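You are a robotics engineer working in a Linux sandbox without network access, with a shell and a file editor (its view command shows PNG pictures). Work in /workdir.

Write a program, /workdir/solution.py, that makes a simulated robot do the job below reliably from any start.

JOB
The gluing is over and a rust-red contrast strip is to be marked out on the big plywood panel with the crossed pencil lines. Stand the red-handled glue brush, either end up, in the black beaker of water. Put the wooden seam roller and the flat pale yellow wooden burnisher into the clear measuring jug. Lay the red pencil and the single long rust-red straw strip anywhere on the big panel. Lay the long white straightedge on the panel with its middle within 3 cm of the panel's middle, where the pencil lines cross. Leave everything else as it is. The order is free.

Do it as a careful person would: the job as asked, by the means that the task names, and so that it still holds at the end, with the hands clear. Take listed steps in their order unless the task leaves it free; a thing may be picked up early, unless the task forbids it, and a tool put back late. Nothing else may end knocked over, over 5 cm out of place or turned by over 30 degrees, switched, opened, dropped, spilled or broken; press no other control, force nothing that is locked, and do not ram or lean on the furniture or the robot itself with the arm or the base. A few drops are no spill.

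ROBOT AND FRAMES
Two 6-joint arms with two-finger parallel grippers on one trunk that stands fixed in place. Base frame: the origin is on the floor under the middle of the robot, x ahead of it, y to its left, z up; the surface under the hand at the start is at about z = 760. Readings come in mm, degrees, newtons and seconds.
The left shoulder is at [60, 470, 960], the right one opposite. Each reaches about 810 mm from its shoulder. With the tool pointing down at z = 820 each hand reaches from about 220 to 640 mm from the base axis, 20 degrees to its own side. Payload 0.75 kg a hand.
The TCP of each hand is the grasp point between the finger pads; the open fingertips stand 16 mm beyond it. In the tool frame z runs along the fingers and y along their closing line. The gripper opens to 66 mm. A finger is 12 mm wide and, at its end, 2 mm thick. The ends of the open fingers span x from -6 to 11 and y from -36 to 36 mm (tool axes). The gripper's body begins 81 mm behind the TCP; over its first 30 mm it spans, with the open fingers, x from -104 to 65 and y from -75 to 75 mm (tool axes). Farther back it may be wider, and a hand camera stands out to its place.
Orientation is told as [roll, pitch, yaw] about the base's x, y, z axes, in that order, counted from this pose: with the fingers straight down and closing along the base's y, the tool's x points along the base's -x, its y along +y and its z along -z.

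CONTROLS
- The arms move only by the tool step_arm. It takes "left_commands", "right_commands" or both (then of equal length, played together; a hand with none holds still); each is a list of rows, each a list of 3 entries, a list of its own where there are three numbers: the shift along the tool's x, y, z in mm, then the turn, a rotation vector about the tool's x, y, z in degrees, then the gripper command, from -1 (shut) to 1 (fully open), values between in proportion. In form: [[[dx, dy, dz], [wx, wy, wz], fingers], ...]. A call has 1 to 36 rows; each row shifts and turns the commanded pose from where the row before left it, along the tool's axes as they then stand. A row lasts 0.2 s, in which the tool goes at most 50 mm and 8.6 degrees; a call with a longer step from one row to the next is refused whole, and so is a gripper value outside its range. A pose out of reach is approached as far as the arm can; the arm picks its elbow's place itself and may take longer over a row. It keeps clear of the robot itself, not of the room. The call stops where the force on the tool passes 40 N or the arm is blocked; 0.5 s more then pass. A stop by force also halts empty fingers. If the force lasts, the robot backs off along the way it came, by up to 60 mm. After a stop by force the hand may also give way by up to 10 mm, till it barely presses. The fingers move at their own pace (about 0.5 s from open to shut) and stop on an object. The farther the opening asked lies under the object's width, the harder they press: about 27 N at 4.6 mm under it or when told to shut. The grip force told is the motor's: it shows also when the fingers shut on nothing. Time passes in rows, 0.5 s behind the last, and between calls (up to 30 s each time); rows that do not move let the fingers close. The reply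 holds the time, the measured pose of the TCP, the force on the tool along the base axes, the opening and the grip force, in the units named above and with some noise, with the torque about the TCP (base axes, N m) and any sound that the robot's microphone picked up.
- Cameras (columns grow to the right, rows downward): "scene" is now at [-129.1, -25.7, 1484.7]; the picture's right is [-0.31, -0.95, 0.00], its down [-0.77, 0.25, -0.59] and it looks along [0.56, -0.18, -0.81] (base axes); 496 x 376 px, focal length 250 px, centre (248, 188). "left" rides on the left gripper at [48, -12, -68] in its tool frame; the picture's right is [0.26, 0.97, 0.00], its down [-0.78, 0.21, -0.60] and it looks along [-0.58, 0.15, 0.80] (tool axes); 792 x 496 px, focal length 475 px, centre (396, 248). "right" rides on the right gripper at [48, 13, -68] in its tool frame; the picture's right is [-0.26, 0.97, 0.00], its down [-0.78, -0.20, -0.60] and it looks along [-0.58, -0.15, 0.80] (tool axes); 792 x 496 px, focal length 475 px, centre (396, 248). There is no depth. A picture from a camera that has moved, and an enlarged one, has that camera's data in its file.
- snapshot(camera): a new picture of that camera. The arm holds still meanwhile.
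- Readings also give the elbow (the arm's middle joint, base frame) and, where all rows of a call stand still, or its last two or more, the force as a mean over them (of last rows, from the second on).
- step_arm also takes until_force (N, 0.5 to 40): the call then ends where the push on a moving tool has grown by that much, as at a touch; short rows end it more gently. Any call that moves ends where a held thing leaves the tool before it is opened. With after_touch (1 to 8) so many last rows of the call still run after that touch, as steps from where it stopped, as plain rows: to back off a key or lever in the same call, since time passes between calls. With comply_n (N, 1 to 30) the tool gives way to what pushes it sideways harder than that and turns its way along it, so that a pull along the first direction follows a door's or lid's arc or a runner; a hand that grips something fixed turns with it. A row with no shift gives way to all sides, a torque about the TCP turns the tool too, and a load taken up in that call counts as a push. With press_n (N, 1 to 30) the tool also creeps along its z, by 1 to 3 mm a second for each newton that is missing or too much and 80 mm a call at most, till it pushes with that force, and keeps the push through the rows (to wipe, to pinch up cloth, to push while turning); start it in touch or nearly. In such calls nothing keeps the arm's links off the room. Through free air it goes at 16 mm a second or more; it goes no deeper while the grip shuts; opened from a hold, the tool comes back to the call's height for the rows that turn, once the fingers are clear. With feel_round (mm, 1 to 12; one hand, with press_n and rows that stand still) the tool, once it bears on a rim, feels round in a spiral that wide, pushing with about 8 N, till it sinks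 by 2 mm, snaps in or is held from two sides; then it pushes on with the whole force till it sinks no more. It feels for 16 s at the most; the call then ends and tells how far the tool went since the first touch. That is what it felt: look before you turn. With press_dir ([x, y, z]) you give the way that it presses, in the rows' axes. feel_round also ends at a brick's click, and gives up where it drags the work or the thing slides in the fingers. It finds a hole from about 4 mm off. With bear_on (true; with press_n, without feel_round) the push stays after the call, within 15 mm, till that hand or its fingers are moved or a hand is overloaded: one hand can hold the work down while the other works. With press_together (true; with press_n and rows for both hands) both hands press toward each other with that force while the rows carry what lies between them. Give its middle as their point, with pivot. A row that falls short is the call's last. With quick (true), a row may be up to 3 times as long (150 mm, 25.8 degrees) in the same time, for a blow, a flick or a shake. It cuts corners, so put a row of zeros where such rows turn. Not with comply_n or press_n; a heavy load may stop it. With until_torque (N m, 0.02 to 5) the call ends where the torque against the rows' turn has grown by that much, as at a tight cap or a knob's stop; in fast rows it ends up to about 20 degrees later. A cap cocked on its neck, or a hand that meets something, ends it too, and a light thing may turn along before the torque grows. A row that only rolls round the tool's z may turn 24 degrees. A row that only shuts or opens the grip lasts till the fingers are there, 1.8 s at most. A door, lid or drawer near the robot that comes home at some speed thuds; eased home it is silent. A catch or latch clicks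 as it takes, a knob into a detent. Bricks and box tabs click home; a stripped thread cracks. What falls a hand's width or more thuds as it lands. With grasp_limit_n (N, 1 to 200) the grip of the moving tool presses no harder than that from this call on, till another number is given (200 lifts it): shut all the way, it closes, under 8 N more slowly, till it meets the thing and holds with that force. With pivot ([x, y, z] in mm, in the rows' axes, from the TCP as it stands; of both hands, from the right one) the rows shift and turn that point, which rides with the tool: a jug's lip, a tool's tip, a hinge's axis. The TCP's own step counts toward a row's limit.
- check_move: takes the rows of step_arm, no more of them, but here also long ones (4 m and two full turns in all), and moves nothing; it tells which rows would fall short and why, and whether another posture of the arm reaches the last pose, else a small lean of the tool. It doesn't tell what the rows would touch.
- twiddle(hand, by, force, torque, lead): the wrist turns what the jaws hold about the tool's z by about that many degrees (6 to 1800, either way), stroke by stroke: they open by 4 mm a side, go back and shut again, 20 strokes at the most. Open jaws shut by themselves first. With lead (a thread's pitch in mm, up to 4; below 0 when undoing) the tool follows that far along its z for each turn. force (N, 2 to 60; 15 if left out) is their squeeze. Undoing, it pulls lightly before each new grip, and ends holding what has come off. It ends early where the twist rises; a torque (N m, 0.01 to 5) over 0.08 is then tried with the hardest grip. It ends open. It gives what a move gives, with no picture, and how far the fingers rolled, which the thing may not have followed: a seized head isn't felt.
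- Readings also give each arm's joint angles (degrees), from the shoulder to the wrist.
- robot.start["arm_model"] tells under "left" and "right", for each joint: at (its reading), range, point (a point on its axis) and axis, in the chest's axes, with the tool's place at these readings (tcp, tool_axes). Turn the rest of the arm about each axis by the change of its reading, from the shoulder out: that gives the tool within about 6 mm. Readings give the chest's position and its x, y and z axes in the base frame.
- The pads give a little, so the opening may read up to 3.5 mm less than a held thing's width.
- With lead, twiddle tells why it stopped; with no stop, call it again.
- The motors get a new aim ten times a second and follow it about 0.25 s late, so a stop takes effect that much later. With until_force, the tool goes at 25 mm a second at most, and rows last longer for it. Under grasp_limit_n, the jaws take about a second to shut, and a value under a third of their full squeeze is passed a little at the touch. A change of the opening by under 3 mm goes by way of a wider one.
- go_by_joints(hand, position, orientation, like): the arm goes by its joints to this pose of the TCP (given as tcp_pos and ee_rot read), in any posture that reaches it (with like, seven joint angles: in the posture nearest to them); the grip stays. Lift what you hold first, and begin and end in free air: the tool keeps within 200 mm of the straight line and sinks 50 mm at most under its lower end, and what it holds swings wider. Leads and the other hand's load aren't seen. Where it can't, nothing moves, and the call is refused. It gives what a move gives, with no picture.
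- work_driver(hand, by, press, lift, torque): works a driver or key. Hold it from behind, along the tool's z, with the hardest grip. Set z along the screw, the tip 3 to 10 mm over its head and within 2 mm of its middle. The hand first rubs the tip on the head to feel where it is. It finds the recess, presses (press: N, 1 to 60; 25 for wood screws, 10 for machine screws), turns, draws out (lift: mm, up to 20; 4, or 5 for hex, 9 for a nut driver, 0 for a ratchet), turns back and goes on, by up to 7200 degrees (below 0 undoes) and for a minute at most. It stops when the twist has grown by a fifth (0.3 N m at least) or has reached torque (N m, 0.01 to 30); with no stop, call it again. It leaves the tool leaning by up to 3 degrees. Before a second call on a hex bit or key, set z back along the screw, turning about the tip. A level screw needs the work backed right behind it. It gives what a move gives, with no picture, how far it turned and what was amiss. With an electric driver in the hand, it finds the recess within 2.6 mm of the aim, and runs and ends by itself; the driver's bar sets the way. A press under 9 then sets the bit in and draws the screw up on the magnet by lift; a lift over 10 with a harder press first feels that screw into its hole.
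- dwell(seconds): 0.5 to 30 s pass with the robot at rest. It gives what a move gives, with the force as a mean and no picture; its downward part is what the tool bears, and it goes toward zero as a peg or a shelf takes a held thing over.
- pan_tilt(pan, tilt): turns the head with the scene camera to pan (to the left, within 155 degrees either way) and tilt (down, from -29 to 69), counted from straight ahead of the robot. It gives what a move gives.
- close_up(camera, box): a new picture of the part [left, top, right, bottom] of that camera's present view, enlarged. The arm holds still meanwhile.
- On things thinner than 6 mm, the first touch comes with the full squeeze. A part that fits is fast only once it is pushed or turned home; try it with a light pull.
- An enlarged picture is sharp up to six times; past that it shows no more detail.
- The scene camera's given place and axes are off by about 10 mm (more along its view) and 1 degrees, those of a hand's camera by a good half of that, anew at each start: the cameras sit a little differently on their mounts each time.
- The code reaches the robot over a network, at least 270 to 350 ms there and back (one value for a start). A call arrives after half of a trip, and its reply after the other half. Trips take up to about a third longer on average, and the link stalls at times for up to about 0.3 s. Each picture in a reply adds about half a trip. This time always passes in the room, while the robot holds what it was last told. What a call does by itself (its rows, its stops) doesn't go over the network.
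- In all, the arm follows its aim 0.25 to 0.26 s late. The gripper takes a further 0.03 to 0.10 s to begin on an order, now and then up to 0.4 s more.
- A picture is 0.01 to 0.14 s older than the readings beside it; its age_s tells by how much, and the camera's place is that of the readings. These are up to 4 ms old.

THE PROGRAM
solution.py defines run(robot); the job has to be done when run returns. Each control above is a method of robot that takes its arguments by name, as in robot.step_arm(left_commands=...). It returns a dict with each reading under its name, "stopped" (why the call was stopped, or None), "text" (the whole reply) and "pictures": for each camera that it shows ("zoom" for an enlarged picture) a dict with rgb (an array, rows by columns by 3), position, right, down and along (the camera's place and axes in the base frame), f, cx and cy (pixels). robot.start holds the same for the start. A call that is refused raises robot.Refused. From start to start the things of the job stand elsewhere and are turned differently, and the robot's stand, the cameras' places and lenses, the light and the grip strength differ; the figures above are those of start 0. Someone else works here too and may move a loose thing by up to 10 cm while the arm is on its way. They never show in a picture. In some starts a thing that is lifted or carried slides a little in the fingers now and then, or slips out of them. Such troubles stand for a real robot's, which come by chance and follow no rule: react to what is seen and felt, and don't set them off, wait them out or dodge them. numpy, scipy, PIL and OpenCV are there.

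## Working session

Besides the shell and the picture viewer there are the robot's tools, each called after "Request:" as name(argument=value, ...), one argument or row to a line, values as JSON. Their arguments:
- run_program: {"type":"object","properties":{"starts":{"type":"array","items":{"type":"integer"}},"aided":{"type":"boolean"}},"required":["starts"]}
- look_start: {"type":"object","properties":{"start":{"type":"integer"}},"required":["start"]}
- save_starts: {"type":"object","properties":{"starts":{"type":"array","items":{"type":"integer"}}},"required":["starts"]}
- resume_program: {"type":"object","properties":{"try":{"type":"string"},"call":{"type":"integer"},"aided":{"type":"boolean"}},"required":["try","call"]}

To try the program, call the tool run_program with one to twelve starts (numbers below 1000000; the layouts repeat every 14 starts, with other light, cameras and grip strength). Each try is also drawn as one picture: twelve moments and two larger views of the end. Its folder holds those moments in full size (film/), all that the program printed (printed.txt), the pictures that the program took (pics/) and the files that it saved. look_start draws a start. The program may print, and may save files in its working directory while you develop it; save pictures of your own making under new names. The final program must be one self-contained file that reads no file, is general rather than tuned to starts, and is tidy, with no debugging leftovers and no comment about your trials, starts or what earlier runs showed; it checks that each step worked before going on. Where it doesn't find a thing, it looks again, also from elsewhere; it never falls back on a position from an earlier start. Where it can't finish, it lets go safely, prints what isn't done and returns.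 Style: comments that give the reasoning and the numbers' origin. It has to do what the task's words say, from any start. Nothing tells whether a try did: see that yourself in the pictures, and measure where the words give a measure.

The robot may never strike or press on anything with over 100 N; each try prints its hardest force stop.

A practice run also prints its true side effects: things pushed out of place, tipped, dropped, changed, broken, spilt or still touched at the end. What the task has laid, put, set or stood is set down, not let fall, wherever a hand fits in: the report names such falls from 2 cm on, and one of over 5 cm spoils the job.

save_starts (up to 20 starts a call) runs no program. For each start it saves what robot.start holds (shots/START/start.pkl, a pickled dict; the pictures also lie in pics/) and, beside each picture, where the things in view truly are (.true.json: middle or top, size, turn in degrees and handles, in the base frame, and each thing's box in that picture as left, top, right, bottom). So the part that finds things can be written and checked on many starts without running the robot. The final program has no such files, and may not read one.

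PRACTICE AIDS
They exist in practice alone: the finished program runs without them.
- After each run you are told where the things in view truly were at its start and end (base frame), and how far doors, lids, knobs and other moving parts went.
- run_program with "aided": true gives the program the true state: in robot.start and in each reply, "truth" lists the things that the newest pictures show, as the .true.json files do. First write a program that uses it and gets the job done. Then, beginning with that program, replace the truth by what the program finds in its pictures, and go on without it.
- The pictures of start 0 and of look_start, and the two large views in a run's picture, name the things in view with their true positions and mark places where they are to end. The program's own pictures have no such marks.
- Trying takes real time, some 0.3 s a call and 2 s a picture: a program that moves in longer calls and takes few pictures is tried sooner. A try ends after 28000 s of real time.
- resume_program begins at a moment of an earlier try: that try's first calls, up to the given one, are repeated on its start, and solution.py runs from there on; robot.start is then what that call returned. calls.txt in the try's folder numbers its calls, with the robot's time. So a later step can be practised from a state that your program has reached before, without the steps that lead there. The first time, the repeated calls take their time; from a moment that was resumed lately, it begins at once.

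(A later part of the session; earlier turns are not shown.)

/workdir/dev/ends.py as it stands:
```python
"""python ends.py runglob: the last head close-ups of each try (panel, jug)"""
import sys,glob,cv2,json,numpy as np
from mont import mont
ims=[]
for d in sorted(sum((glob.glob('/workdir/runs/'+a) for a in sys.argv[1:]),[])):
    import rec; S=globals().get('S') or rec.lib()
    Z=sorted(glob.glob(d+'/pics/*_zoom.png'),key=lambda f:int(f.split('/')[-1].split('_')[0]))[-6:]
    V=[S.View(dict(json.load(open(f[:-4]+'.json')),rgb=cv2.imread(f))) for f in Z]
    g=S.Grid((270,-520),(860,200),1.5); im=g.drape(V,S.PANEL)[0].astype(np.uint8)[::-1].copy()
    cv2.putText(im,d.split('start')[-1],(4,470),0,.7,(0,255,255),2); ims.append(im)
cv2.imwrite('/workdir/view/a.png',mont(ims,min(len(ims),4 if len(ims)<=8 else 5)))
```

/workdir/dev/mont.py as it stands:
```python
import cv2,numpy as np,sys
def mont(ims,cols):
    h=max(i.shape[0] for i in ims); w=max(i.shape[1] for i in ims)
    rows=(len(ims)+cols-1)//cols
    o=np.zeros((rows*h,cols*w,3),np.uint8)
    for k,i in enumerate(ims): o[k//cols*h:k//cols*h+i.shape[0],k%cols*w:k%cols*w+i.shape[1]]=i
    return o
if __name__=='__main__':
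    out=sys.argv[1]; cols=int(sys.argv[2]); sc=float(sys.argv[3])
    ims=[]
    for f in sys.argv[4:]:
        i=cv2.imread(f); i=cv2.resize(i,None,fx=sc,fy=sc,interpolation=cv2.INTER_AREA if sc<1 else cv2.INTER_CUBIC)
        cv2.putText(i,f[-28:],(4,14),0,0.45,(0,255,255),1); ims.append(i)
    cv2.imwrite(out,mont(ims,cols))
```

Request:
run_program(
  starts=[149,150,151,152,153,154,155,156,157,159,161,316],
)

```text
start 149: the program ran to its end; ended at 754 s after 295 calls; force stops 0; side effects: none; picture: runs/037_start149/film.png
truly, at the start (base frame, mm): red glue brush middle [507.0, -243.0, 773.0], turned -3.0 degrees; black mixing beaker middle [350.0, -320.0, 803.0], turned 90.0 degrees; wooden seam roller middle [541.0, -144.0, 782.0], turned 90.0 degrees; measuring jug middle [355.0, 90.0, 832.0], turned 180.0 degrees; boxwood burnisher middle [381.0, -92.0, 769.0], turned -162.0 degrees; pencil middle [451.0, -481.0, 764.0], turned -1.0 degrees; pencilled plywood panel middle [549.0, -151.0, 765.0], turned 135.0 degrees; rust stock straw middle [450.0, -480.0, 760.0], its own corners [[590.0, -479.0, 762.0], [310.0, -472.0, 760.0], [310.0, -481.0, 760.0], [590.0, -488.0, 761.0]], 100% lying open; white straightedge middle [554.0, -12.0, 773.0], turned 90.0 degrees; press hand wheel middle [441.0, 585.0, 1016.0], turned to 0.0 degrees (shut 0.0, open 2088.0); mint nozzle cap middle [350.0, 300.0, 919.0], turned 90.0 degrees; press platen middle [435.0, 585.0, 858.0], slid to 0.0 (shut 0.0, open 58.0); white glue bottle middle [350.0, 300.0, 833.0], turned 90.0 degrees; masking tape roll middle [700.0, -460.0, 886.0], turned 70.0 degrees; long teal straw middle [725.0, -482.0, 889.0], its own corners [[664.0, -470.0, 761.0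], [799.0, -509.0, 1008.0], [802.0, -501.0, 1008.0], [667.0, -462.0, 760.0]], 91% lying open; long teal straw middle [728.0, -483.0, 892.0], its own corners [[664.0, -471.0, 761.0], [805.0, -511.0, 1013.0], [808.0, -503.0, 1012.0], [667.0, -463.0, 760.0]], 88% lying open
truly, at the end (base frame, mm): red glue brush middle [357.0, -296.0, 843.0], turned -106.0 degrees; black mixing beaker middle [350.0, -320.0, 803.0], turned 90.0 degrees; wooden seam roller middle [370.0, 101.0, 833.0], turned 144.0 degrees; measuring jug middle [355.0, 90.0, 832.0], turned 180.0 degrees; boxwood burnisher middle [346.0, 121.0, 839.0], turned 89.0 degrees; pencil middle [506.0, -265.0, 773.0], turned 8.0 degrees; pencilled plywood panel middle [549.0, -151.0, 765.0], turned 135.0 degrees; rust stock straw middle [526.0, -216.0, 774.0], its own corners [[399.0, -267.0, 778.0], [660.0, -191.0, 777.0], [659.0, -187.0, 769.0], [398.0, -266.0, 770.0]], 100% lying open; white straightedge middle [551.0, -150.0, 773.0], turned 100.0 degrees; press hand wheel middle [441.0, 585.0, 1016.0], turned to 0.0 degrees (shut 0.0, open 2088.0); mint nozzle cap middle [350.0, 300.0, 919.0], turned 90.0 degrees; press platen middle [435.0, 585.0, 858.0], slid to 0.0 (shut 0.0, open 58.0); white glue bottle middle [350.0, 300.0, 833.0], turned 90.0 degrees; small hammer middle [454.0, -605.0, 771.0], turned 28.0 degrees; white glue dish middle [570.0, 250.0, 774.0], turned 90.0 degrees; golden straw coaster middle [675.0, 530.0, 765.0], turned 92.0 degrees
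truly, parts that move: press hand wheel turns from 0 (shut) to 2088 (open) degrees: 0 at the start, 0 to 0 on the way, 0 at the end; press platen slides from 0 (shut) to 58 (open) mm: 0 at the start, 0 to 0 on the way, 0 at the end; seam roller wheel turns from 0 (shut) to 360 (open) degrees: -2.9 at the start, -2.9 to 314.9 on the way, 213.8 at the end
Looking again: the seam roller is not where it was seen
All six things are in their places.

start 150: the program ran to its end; ended at 1058 s after 409 calls; force stops 0; side effects: none; picture: runs/037_start150/film.png
truly, at the start (base frame, mm): red glue brush middle [558.0, -322.0, 773.0], turned -10.0 degrees; black mixing beaker middle [400.0, -370.0, 803.0], turned 90.0 degrees; wooden seam roller middle [592.0, -193.0, 782.0], turned 90.0 degrees; measuring jug middle [405.0, 40.0, 832.0], turned -180.0 degrees; boxwood burnisher middle [502.0, -169.0, 774.0], turned 90.0 degrees; pencil middle [507.0, -493.0, 764.0], turned 149.0 degrees; pencilled plywood panel middle [599.0, -201.0, 765.0], turned 135.0 degrees; rust stock straw middle [500.0, -530.0, 761.0], its own corners [[640.0, -529.0, 762.0], [360.0, -522.0, 760.0], [360.0, -531.0, 760.0], [640.0, -538.0, 762.0]], 100% lying open; white straightedge middle [572.0, -70.0, 773.0], turned 90.0 degrees; press hand wheel middle [491.0, 535.0, 1016.0], turned to 0.0 degrees (shut 0.0, open 2088.0); press platen middle [485.0, 535.0, 858.0], slid to 0.0 (shut 0.0, open 58.0); mint nozzle cap middle [400.0, 250.0, 919.0], turned 90.0 degrees; trimmed straw wedge middle [454.0, -267.0, 769.0], its own corners [[528.0, -257.0, 769.0], [379.0, -272.0, 769.0], [380.0, -280.0, 769.0], [528.0, -258.0, 769.0]], 100% lying open; white glue bottle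 middle [400.0, 250.0, 833.0], turned 90.0 degrees; seam roller wheel middle [526.0, -199.0, 784.0], turned to -2.4 degrees (shut 0.0, open 360.0); veneer slip middle [640.0, -410.0, 760.0], turned 145.0 degrees
truly, at the end (base frame, mm): red glue brush middle [402.0, -345.0, 843.0], turned -94.0 degrees; black mixing beaker middle [400.0, -370.0, 803.0], turned 90.0 degrees; wooden seam roller middle [424.0, 49.0, 833.0], turned 128.0 degrees; measuring jug middle [405.0, 40.0, 832.0], turned -180.0 degrees; boxwood burnisher middle [427.0, 74.0, 837.0], turned -162.0 degrees; pencil middle [544.0, -309.0, 773.0], turned 179.0 degrees; pencilled plywood panel middle [599.0, -201.0, 765.0], turned 135.0 degrees; rust stock straw middle [554.0, -254.0, 773.0], its own corners [[693.0, -255.0, 769.0], [416.0, -266.0, 769.0], [416.0, -266.0, 778.0], [693.0, -259.0, 777.0]], 100% lying open; white straightedge middle [601.0, -198.0, 773.0], turned 89.0 degrees; press hand wheel middle [491.0, 535.0, 1016.0], turned to 0.0 degrees (shut 0.0, open 2088.0); press platen middle [485.0, 535.0, 858.0], slid to 0.0 (shut 0.0, open 58.0); mint nozzle cap middle [400.0, 250.0, 919.0], turned 90.0 degrees; white glue bottle middle [400.0, 250.0, 833.0], turned 90.0 degrees; small hammer middle [504.0, -655.0, 771.0], turned 28.0 degrees; trimmed straw wedge middle [454.0, -267.0, 769.0], its own corners [[528.0, -257.0, 769.0], [379.0, -273.0, 769.0], [380.0, -281.0, 769.0], [528.0, -258.0, 769.0]], 100% lying open
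truly, parts that move: press hand wheel turns from 0 (shut) to 2088 (open) degrees: 0 at the start, 0 to 0 on the way, 0 at the end; press platen slides from 0 (shut) to 58 (open) mm: 0 at the start, 0 to 0 on the way, 0 at the end; seam roller wheel turns from 0 (shut) to 360 (open) degrees: -2.4 at the start, -206 to -2.4 on the way, -206 at the end
Looking again: the seam roller is not where it was seen
Looking again: the burnisher is not where it was seen
Looking again: the straightedge slipped out
All six things are in their places.

start 151: the program ran to its end; ended at 798 s after 341 calls; force stops 0; side effects: none; picture: runs/037_start151/film.png
truly, at the start (base frame, mm): red glue brush middle [560.0, -306.0, 773.0], turned -23.0 degrees; black mixing beaker middle [400.0, -370.0, 803.0], turned 90.0 degrees; wooden seam roller middle [592.0, -193.0, 782.0], turned 90.0 degrees; measuring jug middle [413.0, 108.0, 832.0], turned -4.0 degrees; boxwood burnisher middle [502.0, -170.0, 774.0], turned 90.0 degrees; pencil middle [464.0, -495.0, 764.0], turned 177.0 degrees; pencilled plywood panel middle [599.0, -201.0, 765.0], turned 135.0 degrees; rust stock straw middle [500.0, -530.0, 760.0], its own corners [[640.0, -529.0, 760.0], [360.0, -522.0, 760.0], [360.0, -531.0, 760.0], [640.0, -538.0, 760.0]], 100% lying open; white straightedge middle [572.0, -70.0, 773.0], turned 90.0 degrees; press hand wheel middle [491.0, 535.0, 1016.0], turned to 0.0 degrees (shut 0.0, open 2088.0); press platen middle [485.0, 535.0, 858.0], slid to 0.0 (shut 0.0, open 58.0); mint nozzle cap middle [400.0, 250.0, 919.0], turned 90.0 degrees; trimmed straw wedge middle [454.0, -267.0, 769.0], its own corners [[528.0, -257.0, 769.0], [379.0, -272.0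, 769.0], [380.0, -281.0, 769.0], [528.0, -258.0, 769.0]], 100% lying open; white glue bottle middle [400.0, 250.0, 833.0], turned 90.0 degrees; seam roller wheel middle [526.0, -199.0, 784.0], turned to -2.4 degrees (shut 0.0, open 360.0); veneer slip middle [640.0, -410.0, 760.0], turned 145.0 degrees
truly, at the end (base frame, mm): red glue brush middle [406.0, -345.0, 842.0], turned -102.0 degrees; black mixing beaker middle [400.0, -370.0, 803.0], turned 90.0 degrees; wooden seam roller middle [390.0, 120.0, 833.0], turned 168.0 degrees; measuring jug middle [413.0, 107.0, 832.0], turned -4.0 degrees; boxwood burnisher middle [427.0, 129.0, 836.0], turned -82.0 degrees; pencil middle [536.0, -300.0, 773.0], turned 179.0 degrees; pencilled plywood panel middle [599.0, -202.0, 765.0], turned 135.0 degrees; rust stock straw middle [547.0, -254.0, 775.0], its own corners [[686.0, -250.0, 769.0], [408.0, -250.0, 769.0], [408.0, -259.0, 771.0], [686.0, -259.0, 769.0]], 100% lying open; white straightedge middle [600.0, -199.0, 773.0], turned 90.0 degrees; press hand wheel middle [491.0, 535.0, 1016.0], turned to 0.0 degrees (shut 0.0, open 2088.0); press platen middle [485.0, 535.0, 858.0], slid to 0.0 (shut 0.0, open 58.0); mint nozzle cap middle [400.0, 250.0, 919.0], turned 90.0 degrees; white glue bottle middle [400.0, 250.0, 833.0], turned 90.0 degrees; small hammer middle [504.0, -655.0, 771.0], turned 28.0 degrees; trimmed straw wedge middle [453.0, -268.0, 769.0], its own corners [[528.0, -259.0, 769.0], [378.0, -273.0, 769.0], [379.0, -282.0, 769.0], [528.0, -260.0, 769.0]], 100% lying open
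truly, parts that move: press hand wheel turns from 0 (shut) to 2088 (open) degrees: 0 at the start, 0 to 0 on the way, 0 at the end; press platen slides from 0 (shut) to 58 (open) mm: 0 at the start, 0 to 0 on the way, 0 at the end; seam roller wheel turns from 0 (shut) to 360 (open) degrees: -2.4 at the start, -169.6 to 3.1 on the way, -169.6 at the end
All six things are in their places.

start 152: the program ran to its end; ended at 761 s after 317 calls; force stops 0; side effects: none; picture: runs/037_start152/film.png
truly, at the start (base frame, mm): red glue brush middle [540.0, -229.0, 773.0], turned -23.0 degrees; black mixing beaker middle [350.0, -320.0, 803.0], turned 90.0 degrees; wooden seam roller middle [541.0, -144.0, 782.0], turned 90.0 degrees; measuring jug middle [355.0, 90.0, 832.0], turned 180.0 degrees; boxwood burnisher middle [360.0, -148.0, 772.0], turned 141.0 degrees; pencil middle [365.0, -469.0, 764.0], turned 5.0 degrees; pencilled plywood panel middle [549.0, -151.0, 765.0], turned 135.0 degrees; rust stock straw middle [450.0, -480.0, 761.0], its own corners [[590.0, -479.0, 760.0], [310.0, -472.0, 760.0], [310.0, -481.0, 760.0], [590.0, -488.0, 760.0]], 100% lying open; white straightedge middle [611.0, -67.0, 773.0], turned 90.0 degrees; mint nozzle cap middle [350.0, 300.0, 919.0], turned 90.0 degrees; trimmed straw wedge middle [404.0, -217.0, 769.0], its own corners [[478.0, -207.0, 769.0], [329.0, -222.0, 769.0], [330.0, -231.0, 769.0], [478.0, -208.0, 769.0]], 100% lying open; masking tape roll middle [506.0, 90.0, 814.0], turned -70.0 degrees; straw sliver middle [504.0, 89.0, 787.0], its own corners [[524.0, 56.0, 760.0], [482.0, 118.0, 817.0], [485.0, 120.0, 817.0], [527.0, 58.0, 760.0]], 100% lying open; seam roller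 wheel middle [475.0, -150.0, 784.0], turned to -2.9 degrees (shut 0.0, open 360.0); white glue bottle middle [350.0, 300.0, 833.0], turned 90.0 degrees; masking tape roll middle [506.0, 89.0, 778.0], turned 160.0 degrees
truly, at the end (base frame, mm): red glue brush middle [364.0, -299.0, 843.0], turned -123.0 degrees; black mixing beaker middle [350.0, -320.0, 803.0], turned 90.0 degrees; wooden seam roller middle [372.0, 101.0, 833.0], turned 127.0 degrees; measuring jug middle [355.0, 90.0, 832.0], turned -179.0 degrees; boxwood burnisher middle [352.0, 124.0, 839.0], turned -60.0 degrees; pencil middle [507.0, -260.0, 773.0], turned 4.0 degrees; pencilled plywood panel middle [549.0, -151.0, 765.0], turned 135.0 degrees; rust stock straw middle [499.0, -202.0, 773.0], its own corners [[639.0, -204.0, 770.0], [361.0, -190.0, 769.0], [360.0, -199.0, 770.0], [638.0, -213.0, 769.0]], 100% lying open; white straightedge middle [549.0, -148.0, 773.0], turned 90.0 degrees; mint nozzle cap middle [350.0, 300.0, 919.0], turned 90.0 degrees; small hammer middle [454.0, -605.0, 771.0], turned 28.0 degrees; white glue bottle middle [350.0, 300.0, 833.0], turned 90.0 degrees; press hand wheel middle [441.0, 585.0, 1016.0], turned to 0.0 degrees (shut 0.0, open 2088.0); seam roller wheel middle [345.0, 72.0, 779.0], turned to -72.0 degrees (shut 0.0, open 360.0); trimmed straw wedge middle [404.0, -217.0, 769.0], its own corners [[478.0, -207.0, 769.0], [329.0, -222.0, 769.0], [330.0, -230.0, 769.0], [478.0, -208.0, 769.0]], 100% lying open; masking tape roll middle [700.0, -460.0, 886.0], turned 70.0 degrees
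truly, parts that move: seam roller wheel turns from 0 (shut) to 360 (open) degrees: -2.9 at the start, -72 to -2.9 on the way, -72 at the end; press hand wheel turns from 0 (shut) to 2088 (open) degrees: 0 at the start, 0 to 0 on the way, 0 at the end
All six things are in their places.

start 153: the program ran to its end; ended at 739 s after 302 calls; force stops 0; side effects: none; picture: runs/037_start153/film.png
truly, at the start (base frame, mm): red glue brush middle [500.0, -395.0, 764.0], turned -11.0 degrees; black mixing beaker middle [350.0, -320.0, 803.0], turned 90.0 degrees; wooden seam roller middle [541.0, -144.0, 782.0], turned 90.0 degrees; measuring jug middle [355.0, 90.0, 832.0], turned 180.0 degrees; boxwood burnisher middle [344.0, -144.0, 771.0], turned 153.0 degrees; pencil middle [376.0, -504.0, 764.0], turned 0.0 degrees; pencilled plywood panel middle [549.0, -151.0, 765.0], turned 135.0 degrees; rust stock straw middle [450.0, -480.0, 760.0], its own corners [[590.0, -479.0, 760.0], [310.0, -472.0, 760.0], [310.0, -481.0, 760.0], [590.0, -488.0, 760.0]], 100% lying open; white straightedge middle [522.0, -20.0, 773.0], turned 90.0 degrees; press hand wheel middle [441.0, 585.0, 1016.0], turned to 0.0 degrees (shut 0.0, open 2088.0); mint nozzle cap middle [350.0, 300.0, 919.0], turned 90.0 degrees; press platen middle [435.0, 585.0, 858.0], slid to 0.0 (shut 0.0, open 58.0); white glue bottle middle [350.0, 300.0, 833.0], turned 90.0 degrees; trimmed straw wedge middle [404.0, -217.0, 769.0], its own corners [[478.0, -207.0, 769.0], [329.0, -222.0, 769.0], [330.0, -231.0, 769.0], [478.0, -208.0, 769.0]], 100% lying open; seam roller wheel middle [475.0, -150.0, 784.0], turned to -2.9 degrees (shut 0.0, open 360.0); veneer slip middle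 [590.0, -360.0, 760.0], turned 145.0 degrees
truly, at the end (base frame, mm): red glue brush middle [344.0, -295.0, 842.0], turned -76.0 degrees; black mixing beaker middle [350.0, -320.0, 803.0], turned 90.0 degrees; wooden seam roller middle [387.0, 120.0, 844.0], turned 128.0 degrees; measuring jug middle [355.0, 90.0, 832.0], turned -180.0 degrees; boxwood burnisher middle [350.0, 119.0, 837.0], turned 71.0 degrees; pencil middle [496.0, -256.0, 773.0], turned 0.0 degrees; pencilled plywood panel middle [549.0, -151.0, 765.0], turned 135.0 degrees; rust stock straw middle [500.0, -205.0, 772.0], its own corners [[639.0, -203.0, 769.0], [361.0, -201.0, 775.0], [361.0, -210.0, 776.0], [639.0, -212.0, 769.0]], 100% lying open; white straightedge middle [552.0, -147.0, 773.0], turned 91.0 degrees; press hand wheel middle [441.0, 585.0, 1016.0], turned to 0.0 degrees (shut 0.0, open 2088.0); mint nozzle cap middle [350.0, 300.0, 919.0], turned 90.0 degrees; press platen middle [435.0, 585.0, 858.0], slid to 0.0 (shut 0.0, open 58.0); small hammer middle [454.0, -605.0, 771.0], turned 28.0 degrees; white glue bottle middle [350.0, 300.0, 833.0], turned 90.0 degrees; white glue dish middle [570.0, 250.0, 774.0], turned 90.0 degrees; trimmed straw wedge middle [404.0, -217.0, 769.0], its own corners [[478.0, -209.0, 769.0], [329.0, -221.0, 769.0], [330.0, -230.0, 769.0], [478.0, -210.0, 769.0]], 100% lying open
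truly, parts that move: press hand wheel turns from 0 (shut) to 2088 (open) degrees: 0 at the start, 0 to 0 on the way, 0 at the end; press platen slides from 0 (shut) to 58 (open) mm: 0 at the start, 0 to 0 on the way, 0 at the end; seam roller wheel turns from 0 (shut) to 360 (open) degrees: -2.9 at the start, -2.9 to -0.5 on the way, -2.1 at the end
Looking again: the glue brush is not where it was seen
Looking again: the rust straw is not where it was seen
All six things are in their places.

start 154: the program ran to its end; ended at 719 s after 296 calls; force stops 0; side effects: none; picture: runs/037_start154/film.png
truly, at the start (base frame, mm): red glue brush middle [512.0, -262.0, 773.0], turned 168.0 degrees; black mixing beaker middle [350.0, -320.0, 803.0], turned 90.0 degrees; wooden seam roller middle [541.0, -144.0, 782.0], turned 90.0 degrees; measuring jug middle [355.0, 90.0, 832.0], turned 180.0 degrees; boxwood burnisher middle [367.0, -132.0, 772.0], turned 160.0 degrees; pencil middle [464.0, -478.0, 764.0], turned 168.0 degrees; pencilled plywood panel middle [549.0, -151.0, 765.0], turned 135.0 degrees; rust stock straw middle [450.0, -480.0, 760.0], its own corners [[590.0, -479.0, 762.0], [310.0, -473.0, 760.0], [310.0, -482.0, 760.0], [590.0, -488.0, 761.0]], 100% lying open; white straightedge middle [601.0, -51.0, 773.0], turned 90.0 degrees; mint nozzle cap middle [350.0, 300.0, 919.0], turned 90.0 degrees; masking tape roll middle [506.0, 90.0, 814.0], turned -70.0 degrees; straw sliver middle [504.0, 89.0, 787.0], its own corners [[524.0, 56.0, 760.0], [482.0, 118.0, 817.0], [485.0, 120.0, 817.0], [527.0, 58.0, 760.0]], 100% lying open; white glue bottle middle [350.0, 300.0, 833.0], turned 90.0 degrees; masking tape roll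 middle [506.0, 89.0, 778.0], turned 160.0 degrees; seam roller wheel middle [475.0, -150.0, 784.0], turned to -2.9 degrees (shut 0.0, open 360.0); straw sliver middle [525.0, 96.0, 761.0], its own corners [[537.0, 74.0, 760.0], [519.0, 120.0, 760.0], [514.0, 118.0, 760.0], [531.0, 72.0, 760.0]], 100% lying open
truly, at the end (base frame, mm): red glue brush middle [356.0, -295.0, 842.0], turned -102.0 degrees; black mixing beaker middle [350.0, -320.0, 803.0], turned 90.0 degrees; wooden seam roller middle [363.0, 100.0, 833.0], turned 171.0 degrees; measuring jug middle [355.0, 90.0, 832.0], turned 180.0 degrees; boxwood burnisher middle [396.0, 108.0, 835.0], turned -82.0 degrees; pencil middle [492.0, -260.0, 773.0], turned 176.0 degrees; pencilled plywood panel middle [549.0, -150.0, 765.0], turned 135.0 degrees; rust stock straw middle [500.0, -197.0, 773.0], its own corners [[639.0, -189.0, 769.0], [361.0, -201.0, 769.0], [361.0, -209.0, 773.0], [639.0, -198.0, 769.0]], 100% lying open; white straightedge middle [549.0, -152.0, 773.0], turned 90.0 degrees; mint nozzle cap middle [350.0, 300.0, 919.0], turned 90.0 degrees; small hammer middle [454.0, -605.0, 771.0], turned 28.0 degrees; white glue bottle middle [350.0, 300.0, 833.0], turned 90.0 degrees; trimmed straw wedge middle [404.0, -217.0, 769.0], its own corners [[478.0, -207.0, 769.0], [329.0, -221.0, 769.0], [330.0, -230.0, 769.0], [479.0, -208.0, 769.0]], 100% lying open; masking tape roll middle [700.0, -460.0, 886.0], turned 70.0 degrees
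truly, parts that move: seam roller wheel turns from 0 (shut) to 360 (open) degrees: -2.9 at the start, -195.1 to -2.9 on the way, -195.1 at the end; press hand wheel turns from 0 (shut) to 2088 (open) degrees: 0 at the start, 0 to 0 on the way, 0 at the end
All six things are in their places.

start 155: the program ran to its end; ended at 772 s after 307 calls; force stops 0; side effects: none; picture: runs/037_start155/film.png
truly, at the start (base frame, mm): red glue brush middle [563.0, -331.0, 773.0], turned 96.0 degrees; black mixing beaker middle [400.0, -370.0, 803.0], turned 90.0 degrees; wooden seam roller middle [591.0, -194.0, 782.0], turned 90.0 degrees; measuring jug middle [405.0, 40.0, 832.0], turned 180.0 degrees; boxwood burnisher middle [610.0, -133.0, 773.0], turned 167.0 degrees; pencil middle [497.0, -516.0, 764.0], turned -17.0 degrees; pencilled plywood panel middle [599.0, -201.0, 765.0], turned 135.0 degrees; rust stock straw middle [500.0, -530.0, 761.0], its own corners [[640.0, -529.0, 762.0], [360.0, -521.0, 760.0], [360.0, -530.0, 760.0], [640.0, -538.0, 762.0]], 100% lying open; white straightedge middle [572.0, -70.0, 773.0], turned 90.0 degrees; press hand wheel middle [491.0, 535.0, 1016.0], turned to 0.0 degrees (shut 0.0, open 2088.0); press platen middle [485.0, 535.0, 858.0], slid to 0.0 (shut 0.0, open 58.0); mint nozzle cap middle [400.0, 250.0, 919.0], turned 90.0 degrees; white glue bottle middle [400.0, 250.0, 833.0], turned 90.0 degrees; trimmed straw wedge middle [454.0, -267.0, 769.0], its own corners [[528.0, -257.0, 769.0], [379.0, -272.0, 769.0], [380.0, -281.0, 769.0], [528.0, -258.0, 769.0]], 100% lying open; seam roller wheel middle [525.0, -200.0, 784.0], turned to -2.9 degrees (shut 0.0, open 360.0)
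truly, at the end (base frame, mm): red glue brush middle [399.0, -345.0, 843.0], turned -89.0 degrees; black mixing beaker middle [400.0, -370.0, 803.0], turned 90.0 degrees; wooden seam roller middle [419.0, 49.0, 833.0], turned 166.0 degrees; measuring jug middle [405.0, 40.0, 832.0], turned 180.0 degrees; boxwood burnisher middle [444.0, 36.0, 839.0], turned -29.0 degrees; pencil middle [547.0, -303.0, 773.0], turned 1.0 degrees; pencilled plywood panel middle [599.0, -201.0, 765.0], turned 135.0 degrees; rust stock straw middle [547.0, -249.0, 771.0], its own corners [[686.0, -246.0, 769.0], [408.0, -240.0, 769.0], [407.0, -249.0, 771.0], [686.0, -255.0, 769.0]], 100% lying open; white straightedge middle [601.0, -198.0, 773.0], turned 90.0 degrees; press hand wheel middle [491.0, 535.0, 1016.0], turned to 0.0 degrees (shut 0.0, open 2088.0); press platen middle [485.0, 535.0, 858.0], slid to 0.0 (shut 0.0, open 58.0); mint nozzle cap middle [400.0, 250.0, 919.0], turned 90.0 degrees; white glue bottle middle [400.0, 250.0, 833.0], turned 90.0 degrees; small hammer middle [504.0, -655.0, 771.0], turned 28.0 degrees; trimmed straw wedge middle [453.0, -267.0, 769.0], its own corners [[528.0, -257.0, 769.0], [379.0, -272.0, 769.0], [380.0, -280.0, 769.0], [528.0, -258.0, 769.0]], 100% lying open
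truly, parts that move: press hand wheel turns from 0 (shut) to 2088 (open) degrees: 0 at the start, 0 to 0 on the way, 0 at the end; press platen slides from 0 (shut) to 58 (open) mm: 0 at the start, 0 to 0 on the way, 0 at the end; seam roller wheel turns from 0 (shut) to 360 (open) degrees: -2.9 at the start, -120 to -2.5 on the way, -119.9 at the end
Looking again: the glue brush slipped out
All six things are in their places.

start 156: the program ran to its end; ended at 863 s after 350 calls; force stops 0; side effects: none; picture: runs/037_start156/film.png
truly, at the start (base frame, mm): red glue brush middle [522.0, -297.0, 773.0], turned -1.0 degrees; black mixing beaker middle [400.0, -370.0, 803.0], turned 90.0 degrees; wooden seam roller middle [591.0, -194.0, 782.0], turned 90.0 degrees; measuring jug middle [405.0, 40.0, 832.0], turned 180.0 degrees; boxwood burnisher middle [432.0, -238.0, 774.0], turned 180.0 degrees; pencil middle [498.0, -513.0, 764.0], turned -177.0 degrees; pencilled plywood panel middle [599.0, -201.0, 765.0], turned 135.0 degrees; rust stock straw middle [500.0, -530.0, 760.0], its own corners [[640.0, -529.0, 760.0], [360.0, -522.0, 760.0], [360.0, -531.0, 760.0], [640.0, -538.0, 760.0]], 100% lying open; white straightedge middle [482.0, -147.0, 773.0], turned 90.0 degrees; mint nozzle cap middle [400.0, 250.0, 919.0], turned 90.0 degrees; trimmed straw wedge middle [454.0, -267.0, 769.0], its own corners [[528.0, -257.0, 769.0], [379.0, -272.0, 769.0], [380.0, -281.0, 769.0], [528.0, -258.0, 769.0]], 100% lying open; white glue bottle middle [400.0, 250.0, 833.0], turned 90.0 degrees; seam roller wheel middle [525.0, -200.0, 784.0], turned to -2.9 degrees (shut 0.0, open 360.0); masking tape roll middle [556.0, 40.0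, 814.0], turned -70.0 degrees; masking tape roll middle [556.0, 39.0, 778.0], turned 160.0 degrees; straw sliver middle [575.0, 46.0, 761.0], its own corners [[587.0, 24.0, 760.0], [569.0, 70.0, 760.0], [564.0, 68.0, 760.0], [581.0, 22.0, 760.0]], 100% lying open
truly, at the end (base frame, mm): red glue brush middle [409.0, -347.0, 843.0], turned -113.0 degrees; black mixing beaker middle [400.0, -370.0, 803.0], turned 90.0 degrees; wooden seam roller middle [427.0, 48.0, 832.0], turned 114.0 degrees; measuring jug middle [405.0, 40.0, 832.0], turned -180.0 degrees; boxwood burnisher middle [416.0, 80.0, 839.0], turned 64.0 degrees; pencil middle [547.0, -306.0, 773.0], turned -176.0 degrees; pencilled plywood panel middle [599.0, -201.0, 765.0], turned 135.0 degrees; rust stock straw middle [553.0, -246.0, 772.0], its own corners [[414.0, -256.0, 769.0], [693.0, -245.0, 769.0], [692.0, -236.0, 770.0], [414.0, -247.0, 769.0]], 100% lying open; white straightedge middle [590.0, -202.0, 773.0], turned 91.0 degrees; mint nozzle cap middle [400.0, 250.0, 919.0], turned 90.0 degrees; white glue bottle middle [400.0, 250.0, 833.0], turned 90.0 degrees; small hammer middle [504.0, -655.0, 771.0], turned 28.0 degrees; press hand wheel middle [491.0, 535.0, 1016.0], turned to 0.0 degrees (shut 0.0, open 2088.0); trimmed straw wedge middle [454.0, -267.0, 769.0], its own corners [[528.0, -257.0, 769.0], [379.0, -272.0, 769.0], [380.0, -281.0, 769.0], [528.0, -258.0, 769.0]], 100% lying open
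truly, parts that move: seam roller wheel turns from 0 (shut) to 360 (open) degrees: -2.9 at the start, -139.9 to -0.4 on the way, -139.9 at the end; press hand wheel turns from 0 (shut) to 2088 (open) degrees: 0 at the start, 0 to 0 on the way, 0 at the end
Looking again: the burnisher slipped out
Looking again: the burnisher slipped out
All six things are in their places.

start 157: the program ran to its end; ended at 792 s after 309 calls; force stops 0; side effects: none; picture: runs/037_start157/film.png
truly, at the start (base frame, mm): red glue brush middle [575.0, -327.0, 773.0], turned -5.0 degrees; black mixing beaker middle [400.0, -420.0, 803.0], turned 90.0 degrees; wooden seam roller middle [591.0, -244.0, 782.0], turned 90.0 degrees; measuring jug middle [405.0, -10.0, 832.0], turned 180.0 degrees; boxwood burnisher middle [418.0, -234.0, 772.0], turned -10.0 degrees; pencil middle [582.0, -570.0, 764.0], turned -159.0 degrees; pencilled plywood panel middle [599.0, -251.0, 765.0], turned 135.0 degrees; rust stock straw middle [500.0, -580.0, 761.0], its own corners [[640.0, -579.0, 762.0], [360.0, -572.0, 760.0], [360.0, -581.0, 760.0], [640.0, -588.0, 762.0]], 100% lying open; white straightedge middle [572.0, -120.0, 773.0], turned 90.0 degrees; press hand wheel middle [491.0, 485.0, 1016.0], turned to 0.0 degrees (shut 0.0, open 2088.0); press platen middle [485.0, 485.0, 858.0], slid to 0.0 (shut 0.0, open 58.0); mint nozzle cap middle [400.0, 200.0, 919.0], turned 90.0 degrees; trimmed straw wedge middle [454.0, -317.0, 769.0], its own corners [[528.0, -307.0, 769.0], [379.0, -322.0, 769.0], [380.0, -331.0, 769.0], [528.0, -308.0, 769.0]], 100% lying open; white glue bottle middle [400.0, 200.0, 833.0], turned 90.0 degrees
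truly, at the end (base frame, mm): red glue brush middle [406.0, -395.0, 843.0], turned -106.0 degrees; black mixing beaker middle [400.0, -420.0, 803.0], turned 90.0 degrees; wooden seam roller middle [418.0, 1.0, 833.0], turned 153.0 degrees; measuring jug middle [405.0, -10.0, 832.0], turned -180.0 degrees; boxwood burnisher middle [464.0, -12.0, 838.0], turned -173.0 degrees; pencil middle [568.0, -358.0, 773.0], turned -167.0 degrees; pencilled plywood panel middle [599.0, -251.0, 765.0], turned 135.0 degrees; rust stock straw middle [569.0, -305.0, 773.0], its own corners [[706.0, -283.0, 769.0], [430.0, -321.0, 769.0], [431.0, -329.0, 772.0], [707.0, -292.0, 769.0]], 100% lying open; white straightedge middle [599.0, -248.0, 773.0], turned 94.0 degrees; press hand wheel middle [491.0, 485.0, 1016.0], turned to 0.0 degrees (shut 0.0, open 2088.0); press platen middle [485.0, 485.0, 858.0], slid to 0.0 (shut 0.0, open 58.0); mint nozzle cap middle [400.0, 200.0, 919.0], turned 90.0 degrees; trimmed straw wedge middle [454.0, -317.0, 769.0], its own corners [[528.0, -307.0, 769.0], [379.0, -322.0, 769.0], [380.0, -331.0, 769.0], [528.0, -309.0, 769.0]], 100% lying open; small hammer middle [504.0, -705.0, 771.0], turned 28.0 degrees; white glue bottle middle [400.0, 200.0, 833.0], turned 90.0 degrees
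truly, parts that move: press hand wheel turns from 0 (shut) to 2088 (open) degrees: 0 at the start, 0 to 0 on the way, 0 at the end; press platen slides from 0 (shut) to 58 (open) mm: 0 at the start, 0 to 0 on the way, 0 at the end; seam roller wheel turns from 0 (shut) to 360 (open) degrees: -2.9 at the start, -2.9 to 232 on the way, 103.5 at the end
Looking again: the seam roller is not where it was seen
All six things are in their places.

start 159: the program ran to its end; ended at 842 s after 344 calls; force stops 0; side effects: none; picture: runs/037_start159/film.png
truly, at the start (base frame, mm): red glue brush middle [483.0, -300.0, 773.0], turned -6.0 degrees; black mixing beaker middle [350.0, -370.0, 803.0], turned 90.0 degrees; wooden seam roller middle [541.0, -194.0, 782.0], turned 90.0 degrees; measuring jug middle [355.0, 40.0, 832.0], turned -180.0 degrees; boxwood burnisher middle [343.0, -157.0, 764.0], turned -148.0 degrees; pencil middle [504.0, -515.0, 764.0], turned -10.0 degrees; pencilled plywood panel middle [549.0, -201.0, 765.0], turned 135.0 degrees; rust stock straw middle [450.0, -530.0, 761.0], its own corners [[590.0, -529.0, 760.0], [310.0, -522.0, 760.0], [310.0, -531.0, 760.0], [590.0, -538.0, 760.0]], 100% lying open; white straightedge middle [467.0, -62.0, 771.0], turned 90.0 degrees; press hand wheel middle [441.0, 535.0, 1016.0], turned to 0.0 degrees (shut 0.0, open 2088.0); press platen middle [435.0, 535.0, 858.0], slid to 0.0 (shut 0.0, open 58.0); mint nozzle cap middle [350.0, 250.0, 919.0], turned 90.0 degrees; trimmed straw wedge middle [404.0, -267.0, 769.0], its own corners [[478.0, -257.0, 769.0], [329.0, -272.0, 769.0], [330.0, -280.0, 769.0], [478.0, -258.0, 769.0]], 100% lying open; white glue bottle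 middle [350.0, 250.0, 833.0], turned 90.0 degrees; seam roller wheel middle [475.0, -200.0, 784.0], turned to -2.3 degrees (shut 0.0, open 360.0); masking tape roll middle [700.0, -510.0, 886.0], turned 70.0 degrees
truly, at the end (base frame, mm): red glue brush middle [356.0, -345.0, 842.0], turned -104.0 degrees; black mixing beaker middle [350.0, -370.0, 803.0], turned 90.0 degrees; wooden seam roller middle [373.0, 50.0, 834.0], turned 174.0 degrees; measuring jug middle [355.0, 40.0, 832.0], turned 180.0 degrees; boxwood burnisher middle [355.0, 72.0, 837.0], turned -114.0 degrees; pencil middle [491.0, -308.0, 773.0], turned -5.0 degrees; pencilled plywood panel middle [550.0, -198.0, 765.0], turned 135.0 degrees; rust stock straw middle [500.0, -251.0, 773.0], its own corners [[639.0, -243.0, 771.0], [361.0, -248.0, 769.0], [361.0, -257.0, 769.0], [639.0, -252.0, 769.0]], 100% lying open; white straightedge middle [542.0, -198.0, 773.0], turned 89.0 degrees; press hand wheel middle [441.0, 535.0, 1016.0], turned to 0.0 degrees (shut 0.0, open 2088.0); press platen middle [435.0, 535.0, 858.0], slid to 0.0 (shut 0.0, open 58.0); mint nozzle cap middle [350.0, 250.0, 919.0], turned 90.0 degrees; small hammer middle [454.0, -655.0, 771.0], turned 28.0 degrees; white glue bottle middle [350.0, 250.0, 833.0], turned 90.0 degrees; trimmed straw wedge middle [404.0, -267.0, 769.0], its own corners [[479.0, -259.0, 769.0], [329.0, -270.0, 769.0], [330.0, -278.0, 769.0], [479.0, -260.0, 769.0]], 100% lying open; golden straw coaster middle [675.0, 480.0, 765.0], turned 92.0 degrees
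truly, parts that move: press hand wheel turns from 0 (shut) to 2088 (open) degrees: 0 at the start, 0 to 0 on the way, 0 at the end; press platen slides from 0 (shut) to 58 (open) mm: 0 at the start, 0 to 0 on the way, 0 at the end; seam roller wheel turns from 0 (shut) to 360 (open) degrees: -2.3 at the start, -2.3 to 210.1 on the way, 117.5 at the end
Looking again: the seam roller is not where it was seen
Looking again: the straightedge slipped out
Looking again: the straightedge slipped out
All six things are in their places.

start 161: the program ran to its end; ended at 781 s after 319 calls; force stops 0; side effects: none; picture: runs/037_start161/film.png
truly, at the start (base frame, mm): red glue brush middle [496.0, -388.0, 764.0], turned 162.0 degrees; black mixing beaker middle [350.0, -320.0, 803.0], turned 90.0 degrees; wooden seam roller middle [541.0, -144.0, 782.0], turned 90.0 degrees; measuring jug middle [355.0, 90.0, 832.0], turned -180.0 degrees; boxwood burnisher middle [342.0, -83.0, 769.0], turned 125.0 degrees; pencil middle [400.0, -482.0, 764.0], turned -9.0 degrees; pencilled plywood panel middle [549.0, -151.0, 765.0], turned 135.0 degrees; rust stock straw middle [450.0, -480.0, 760.0], its own corners [[590.0, -478.0, 760.0], [310.0, -473.0, 760.0], [310.0, -482.0, 760.0], [590.0, -487.0, 760.0]], 100% lying open; white straightedge middle [532.0, -11.0, 773.0], turned 90.0 degrees; press hand wheel middle [441.0, 585.0, 1016.0], turned to 0.0 degrees (shut 0.0, open 2088.0); mint nozzle cap middle [350.0, 300.0, 919.0], turned 90.0 degrees; press platen middle [435.0, 585.0, 858.0], slid to 0.0 (shut 0.0, open 58.0); white glue bottle middle [350.0, 300.0, 833.0], turned 90.0 degrees; trimmed straw wedge middle [404.0, -217.0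, 769.0], its own corners [[478.0, -207.0, 769.0], [329.0, -222.0, 769.0], [330.0, -230.0, 769.0], [478.0, -208.0, 769.0]], 100% lying open; seam roller wheel middle [475.0, -150.0, 784.0], turned to -2.9 degrees (shut 0.0, open 360.0)
truly, at the end (base frame, mm): black mixing beaker middle [350.0, -320.0, 803.0], turned 90.0 degrees; wooden seam roller middle [368.0, 100.0, 834.0], turned -170.0 degrees; measuring jug middle [355.0, 90.0, 832.0], turned 180.0 degrees; boxwood burnisher middle [396.0, 118.0, 837.0], turned -61.0 degrees; pencil middle [493.0, -249.0, 773.0], turned 7.0 degrees; pencilled plywood panel middle [549.0, -151.0, 765.0], turned 135.0 degrees; rust stock straw middle [502.0, -206.0, 773.0], its own corners [[642.0, -202.0, 769.0], [363.0, -204.0, 769.0], [363.0, -212.0, 772.0], [642.0, -211.0, 769.0]], 100% lying open; white straightedge middle [551.0, -155.0, 773.0], turned 94.0 degrees; press hand wheel middle [441.0, 585.0, 1016.0], turned to 0.0 degrees (shut 0.0, open 2088.0); mint nozzle cap middle [350.0, 300.0, 919.0], turned 90.0 degrees; small hammer middle [454.0, -605.0, 771.0], turned 28.0 degrees; press platen middle [435.0, 585.0, 858.0], slid to 0.0 (shut 0.0, open 58.0); white glue bottle middle [350.0, 300.0, 833.0], turned 90.0 degrees; trimmed straw wedge middle [404.0, -221.0, 769.0], its own corners [[479.0, -219.0, 769.0], [329.0, -219.0, 769.0], [329.0, -227.0, 769.0], [479.0, -220.0, 769.0]], 100% lying open
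truly, parts that move: press hand wheel turns from 0 (shut) to 2088 (open) degrees: 0 at the start, 0 to 0 on the way, 0 at the end; press platen slides from 0 (shut) to 58 (open) mm: 0 at the start, 0 to 0 on the way, 0 at the end; seam roller wheel turns from 0 (shut) to 360 (open) degrees: -2.9 at the start, -128 to -1.9 on the way, -128 at the end
Looking again: the burnisher slipped out
Looking again: the burnisher slipped out
All six things are in their places.

start 316: the program ran to its end; ended at 642 s after 258 calls; force stops 0; side effects: none; picture: runs/037_start316/film.png
truly, at the start (base frame, mm): red glue brush middle [452.0, -200.0, 773.0], turned -178.0 degrees; black mixing beaker middle [350.0, -320.0, 803.0], turned 90.0 degrees; wooden seam roller middle [541.0, -144.0, 782.0], turned 90.0 degrees; measuring jug middle [355.0, 90.0, 832.0], turned 180.0 degrees; boxwood burnisher middle [469.0, -103.0, 773.0], turned -3.0 degrees; pencil middle [474.0, -428.0, 764.0], turned 20.0 degrees; pencilled plywood panel middle [549.0, -151.0, 765.0], turned 135.0 degrees; rust stock straw middle [450.0, -480.0, 760.0], its own corners [[590.0, -479.0, 760.0], [310.0, -472.0, 760.0], [310.0, -481.0, 760.0], [590.0, -488.0, 760.0]], 100% lying open; white straightedge middle [529.0, -37.0, 773.0], turned 90.0 degrees; mint nozzle cap middle [350.0, 300.0, 919.0], turned 90.0 degrees; masking tape roll middle [506.0, 90.0, 814.0], turned -70.0 degrees; straw sliver middle [504.0, 89.0, 787.0], its own corners [[524.0, 56.0, 760.0], [482.0, 118.0, 817.0], [485.0, 120.0, 817.0], [527.0, 58.0, 760.0]], 100% lying open; white glue bottle middle [350.0, 300.0, 833.0], turned 90.0 degrees; masking tape roll middle [506.0, 89.0, 778.0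], turned 160.0 degrees; trimmed straw wedge middle [404.0, -217.0, 769.0], its own corners [[478.0, -207.0, 769.0], [329.0, -222.0, 769.0], [330.0, -231.0, 769.0], [478.0, -208.0, 769.0]], 100% lying open; seam roller wheel middle [475.0, -150.0, 784.0], turned to -2.9 degrees (shut 0.0, open 360.0)
truly, at the end (base frame, mm): red glue brush middle [347.0, -295.0, 843.0], turned -84.0 degrees; black mixing beaker middle [350.0, -320.0, 803.0], turned 90.0 degrees; wooden seam roller middle [373.0, 99.0, 834.0], turned 148.0 degrees; measuring jug middle [355.0, 90.0, 832.0], turned 180.0 degrees; boxwood burnisher middle [368.0, 126.0, 837.0], turned -136.0 degrees; pencil middle [495.0, -262.0, 773.0], turned 1.0 degrees; pencilled plywood panel middle [549.0, -151.0, 765.0], turned 135.0 degrees; rust stock straw middle [500.0, -203.0, 773.0], its own corners [[638.0, -213.0, 770.0], [363.0, -218.0, 769.0], [363.0, -218.0, 778.0], [637.0, -217.0, 778.0]], 100% lying open; white straightedge middle [547.0, -152.0, 773.0], turned 90.0 degrees; mint nozzle cap middle [350.0, 300.0, 919.0], turned 90.0 degrees; small hammer middle [454.0, -605.0, 771.0], turned 28.0 degrees; white glue bottle middle [350.0, 300.0, 833.0], turned 90.0 degrees; trimmed straw wedge middle [404.0, -217.0, 769.0], its own corners [[478.0, -207.0, 769.0], [329.0, -222.0, 769.0], [330.0, -231.0, 769.0], [478.0, -208.0, 769.0]], 100% lying open
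truly, parts that move: seam roller wheel turns from 0 (shut) to 360 (open) degrees: -2.9 at the start, -74.4 to 0.3 on the way, -74.4 at the end; press hand wheel turns from 0 (shut) to 2088 (open) degrees: 0 at the start, 0 to 0 on the way, 0 at the end
All six things are in their places.
```

```bash
cd /workdir; cmp solution.py dev/final_v4.py && echo same; ls runs | grep 037; cd dev && python ends.py '037_*'; ls -la /workdir/view/a.png; ls /workdir/runs/037_start161 /workdir/runs/037_start161/film
```

```text
same
037_start149
037_start150
037_start151
037_start152
037_start153
037_start154
037_start155
037_start156
037_start157
037_start159
037_start161
037_start316
-rw-r--r-- 1 agent agent 3151437 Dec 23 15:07 /workdir/view/a.png
/workdir/runs/037_start161:
calls.txt
film
film.png
pics
printed.txt
solution.py

/workdir/runs/037_start161/film:
00_0s.png
01_19s.png
02_41s.png
03_105s.png
04_136s.png
05_199s.png
06_252s.png
07_344s.png
08_428s.png
09_537s.png
10_634s.png
11_781s.png
```

View /workdir/runs/037_start161/film.png

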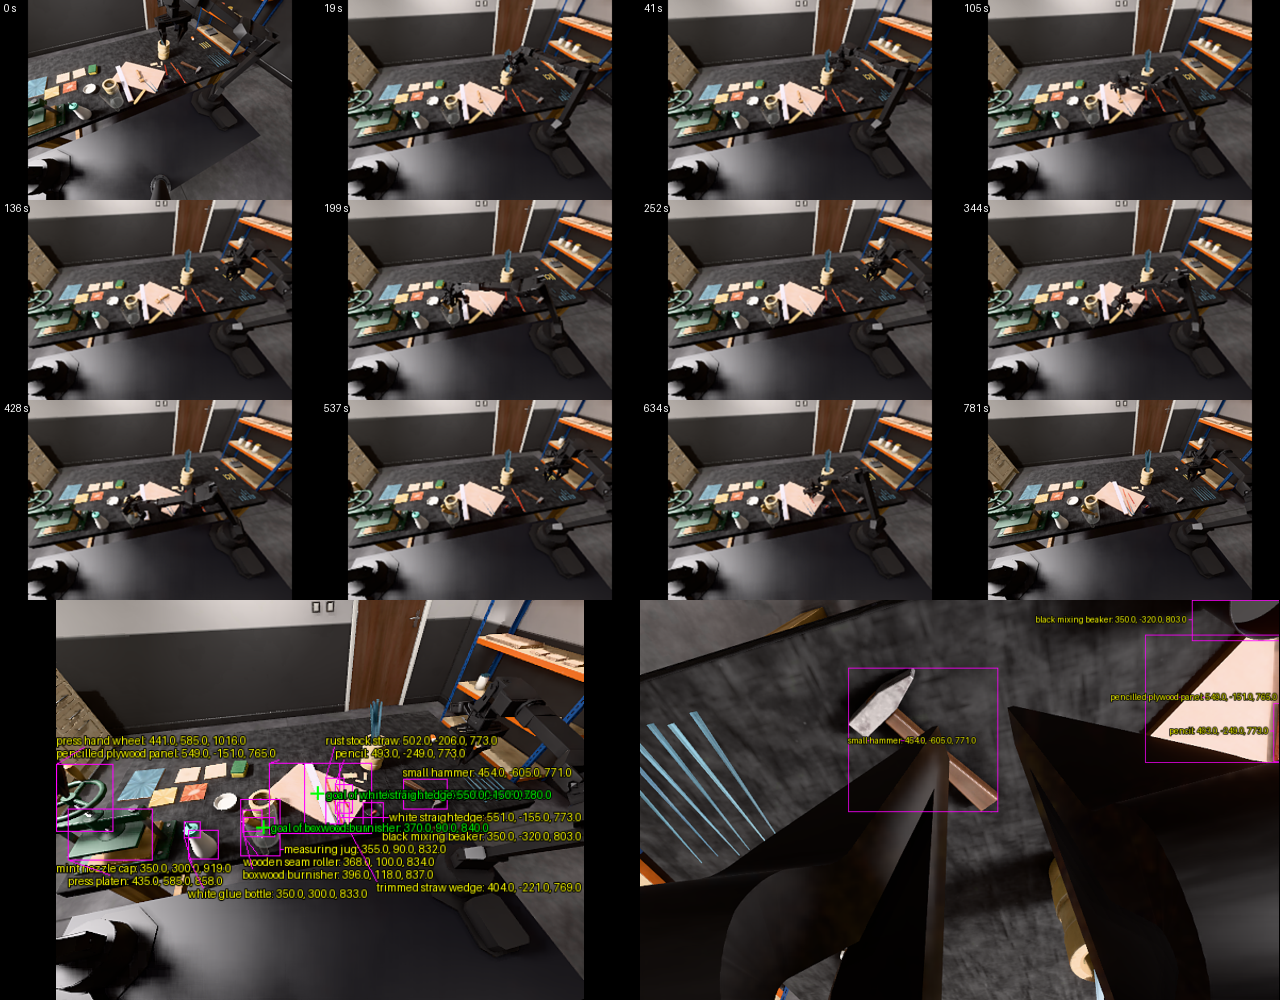

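```bash
cd /workdir; cat runs/037_start161/printed.txt | tail -40; ls runs/037_start161/pics | tail -30; python - <<'E'
from PIL import Image
im=Image.open('/workdir/runs/037_start161/film/11_781s.png'); print(im.size)
E
```

```text
Looking again: the burnisher slipped out
Looking again: the burnisher slipped out
All six things are in their places.
304_zoom.json
304_zoom.png
309_right.json
309_right.png
323_zoom.json
323_zoom.png
324_zoom.json
324_zoom.png
325_zoom.json
325_zoom.png
326_zoom.json
326_zoom.png
327_zoom.json
327_zoom.png
328_zoom.json
328_zoom.png
333_right.json
333_right.png
352_zoom.json
352_zoom.png
353_zoom.json
353_zoom.png
354_zoom.json
354_zoom.png
355_zoom.json
355_zoom.png
356_zoom.json
356_zoom.png
357_zoom.json
357_zoom.png
(640, 400)
```

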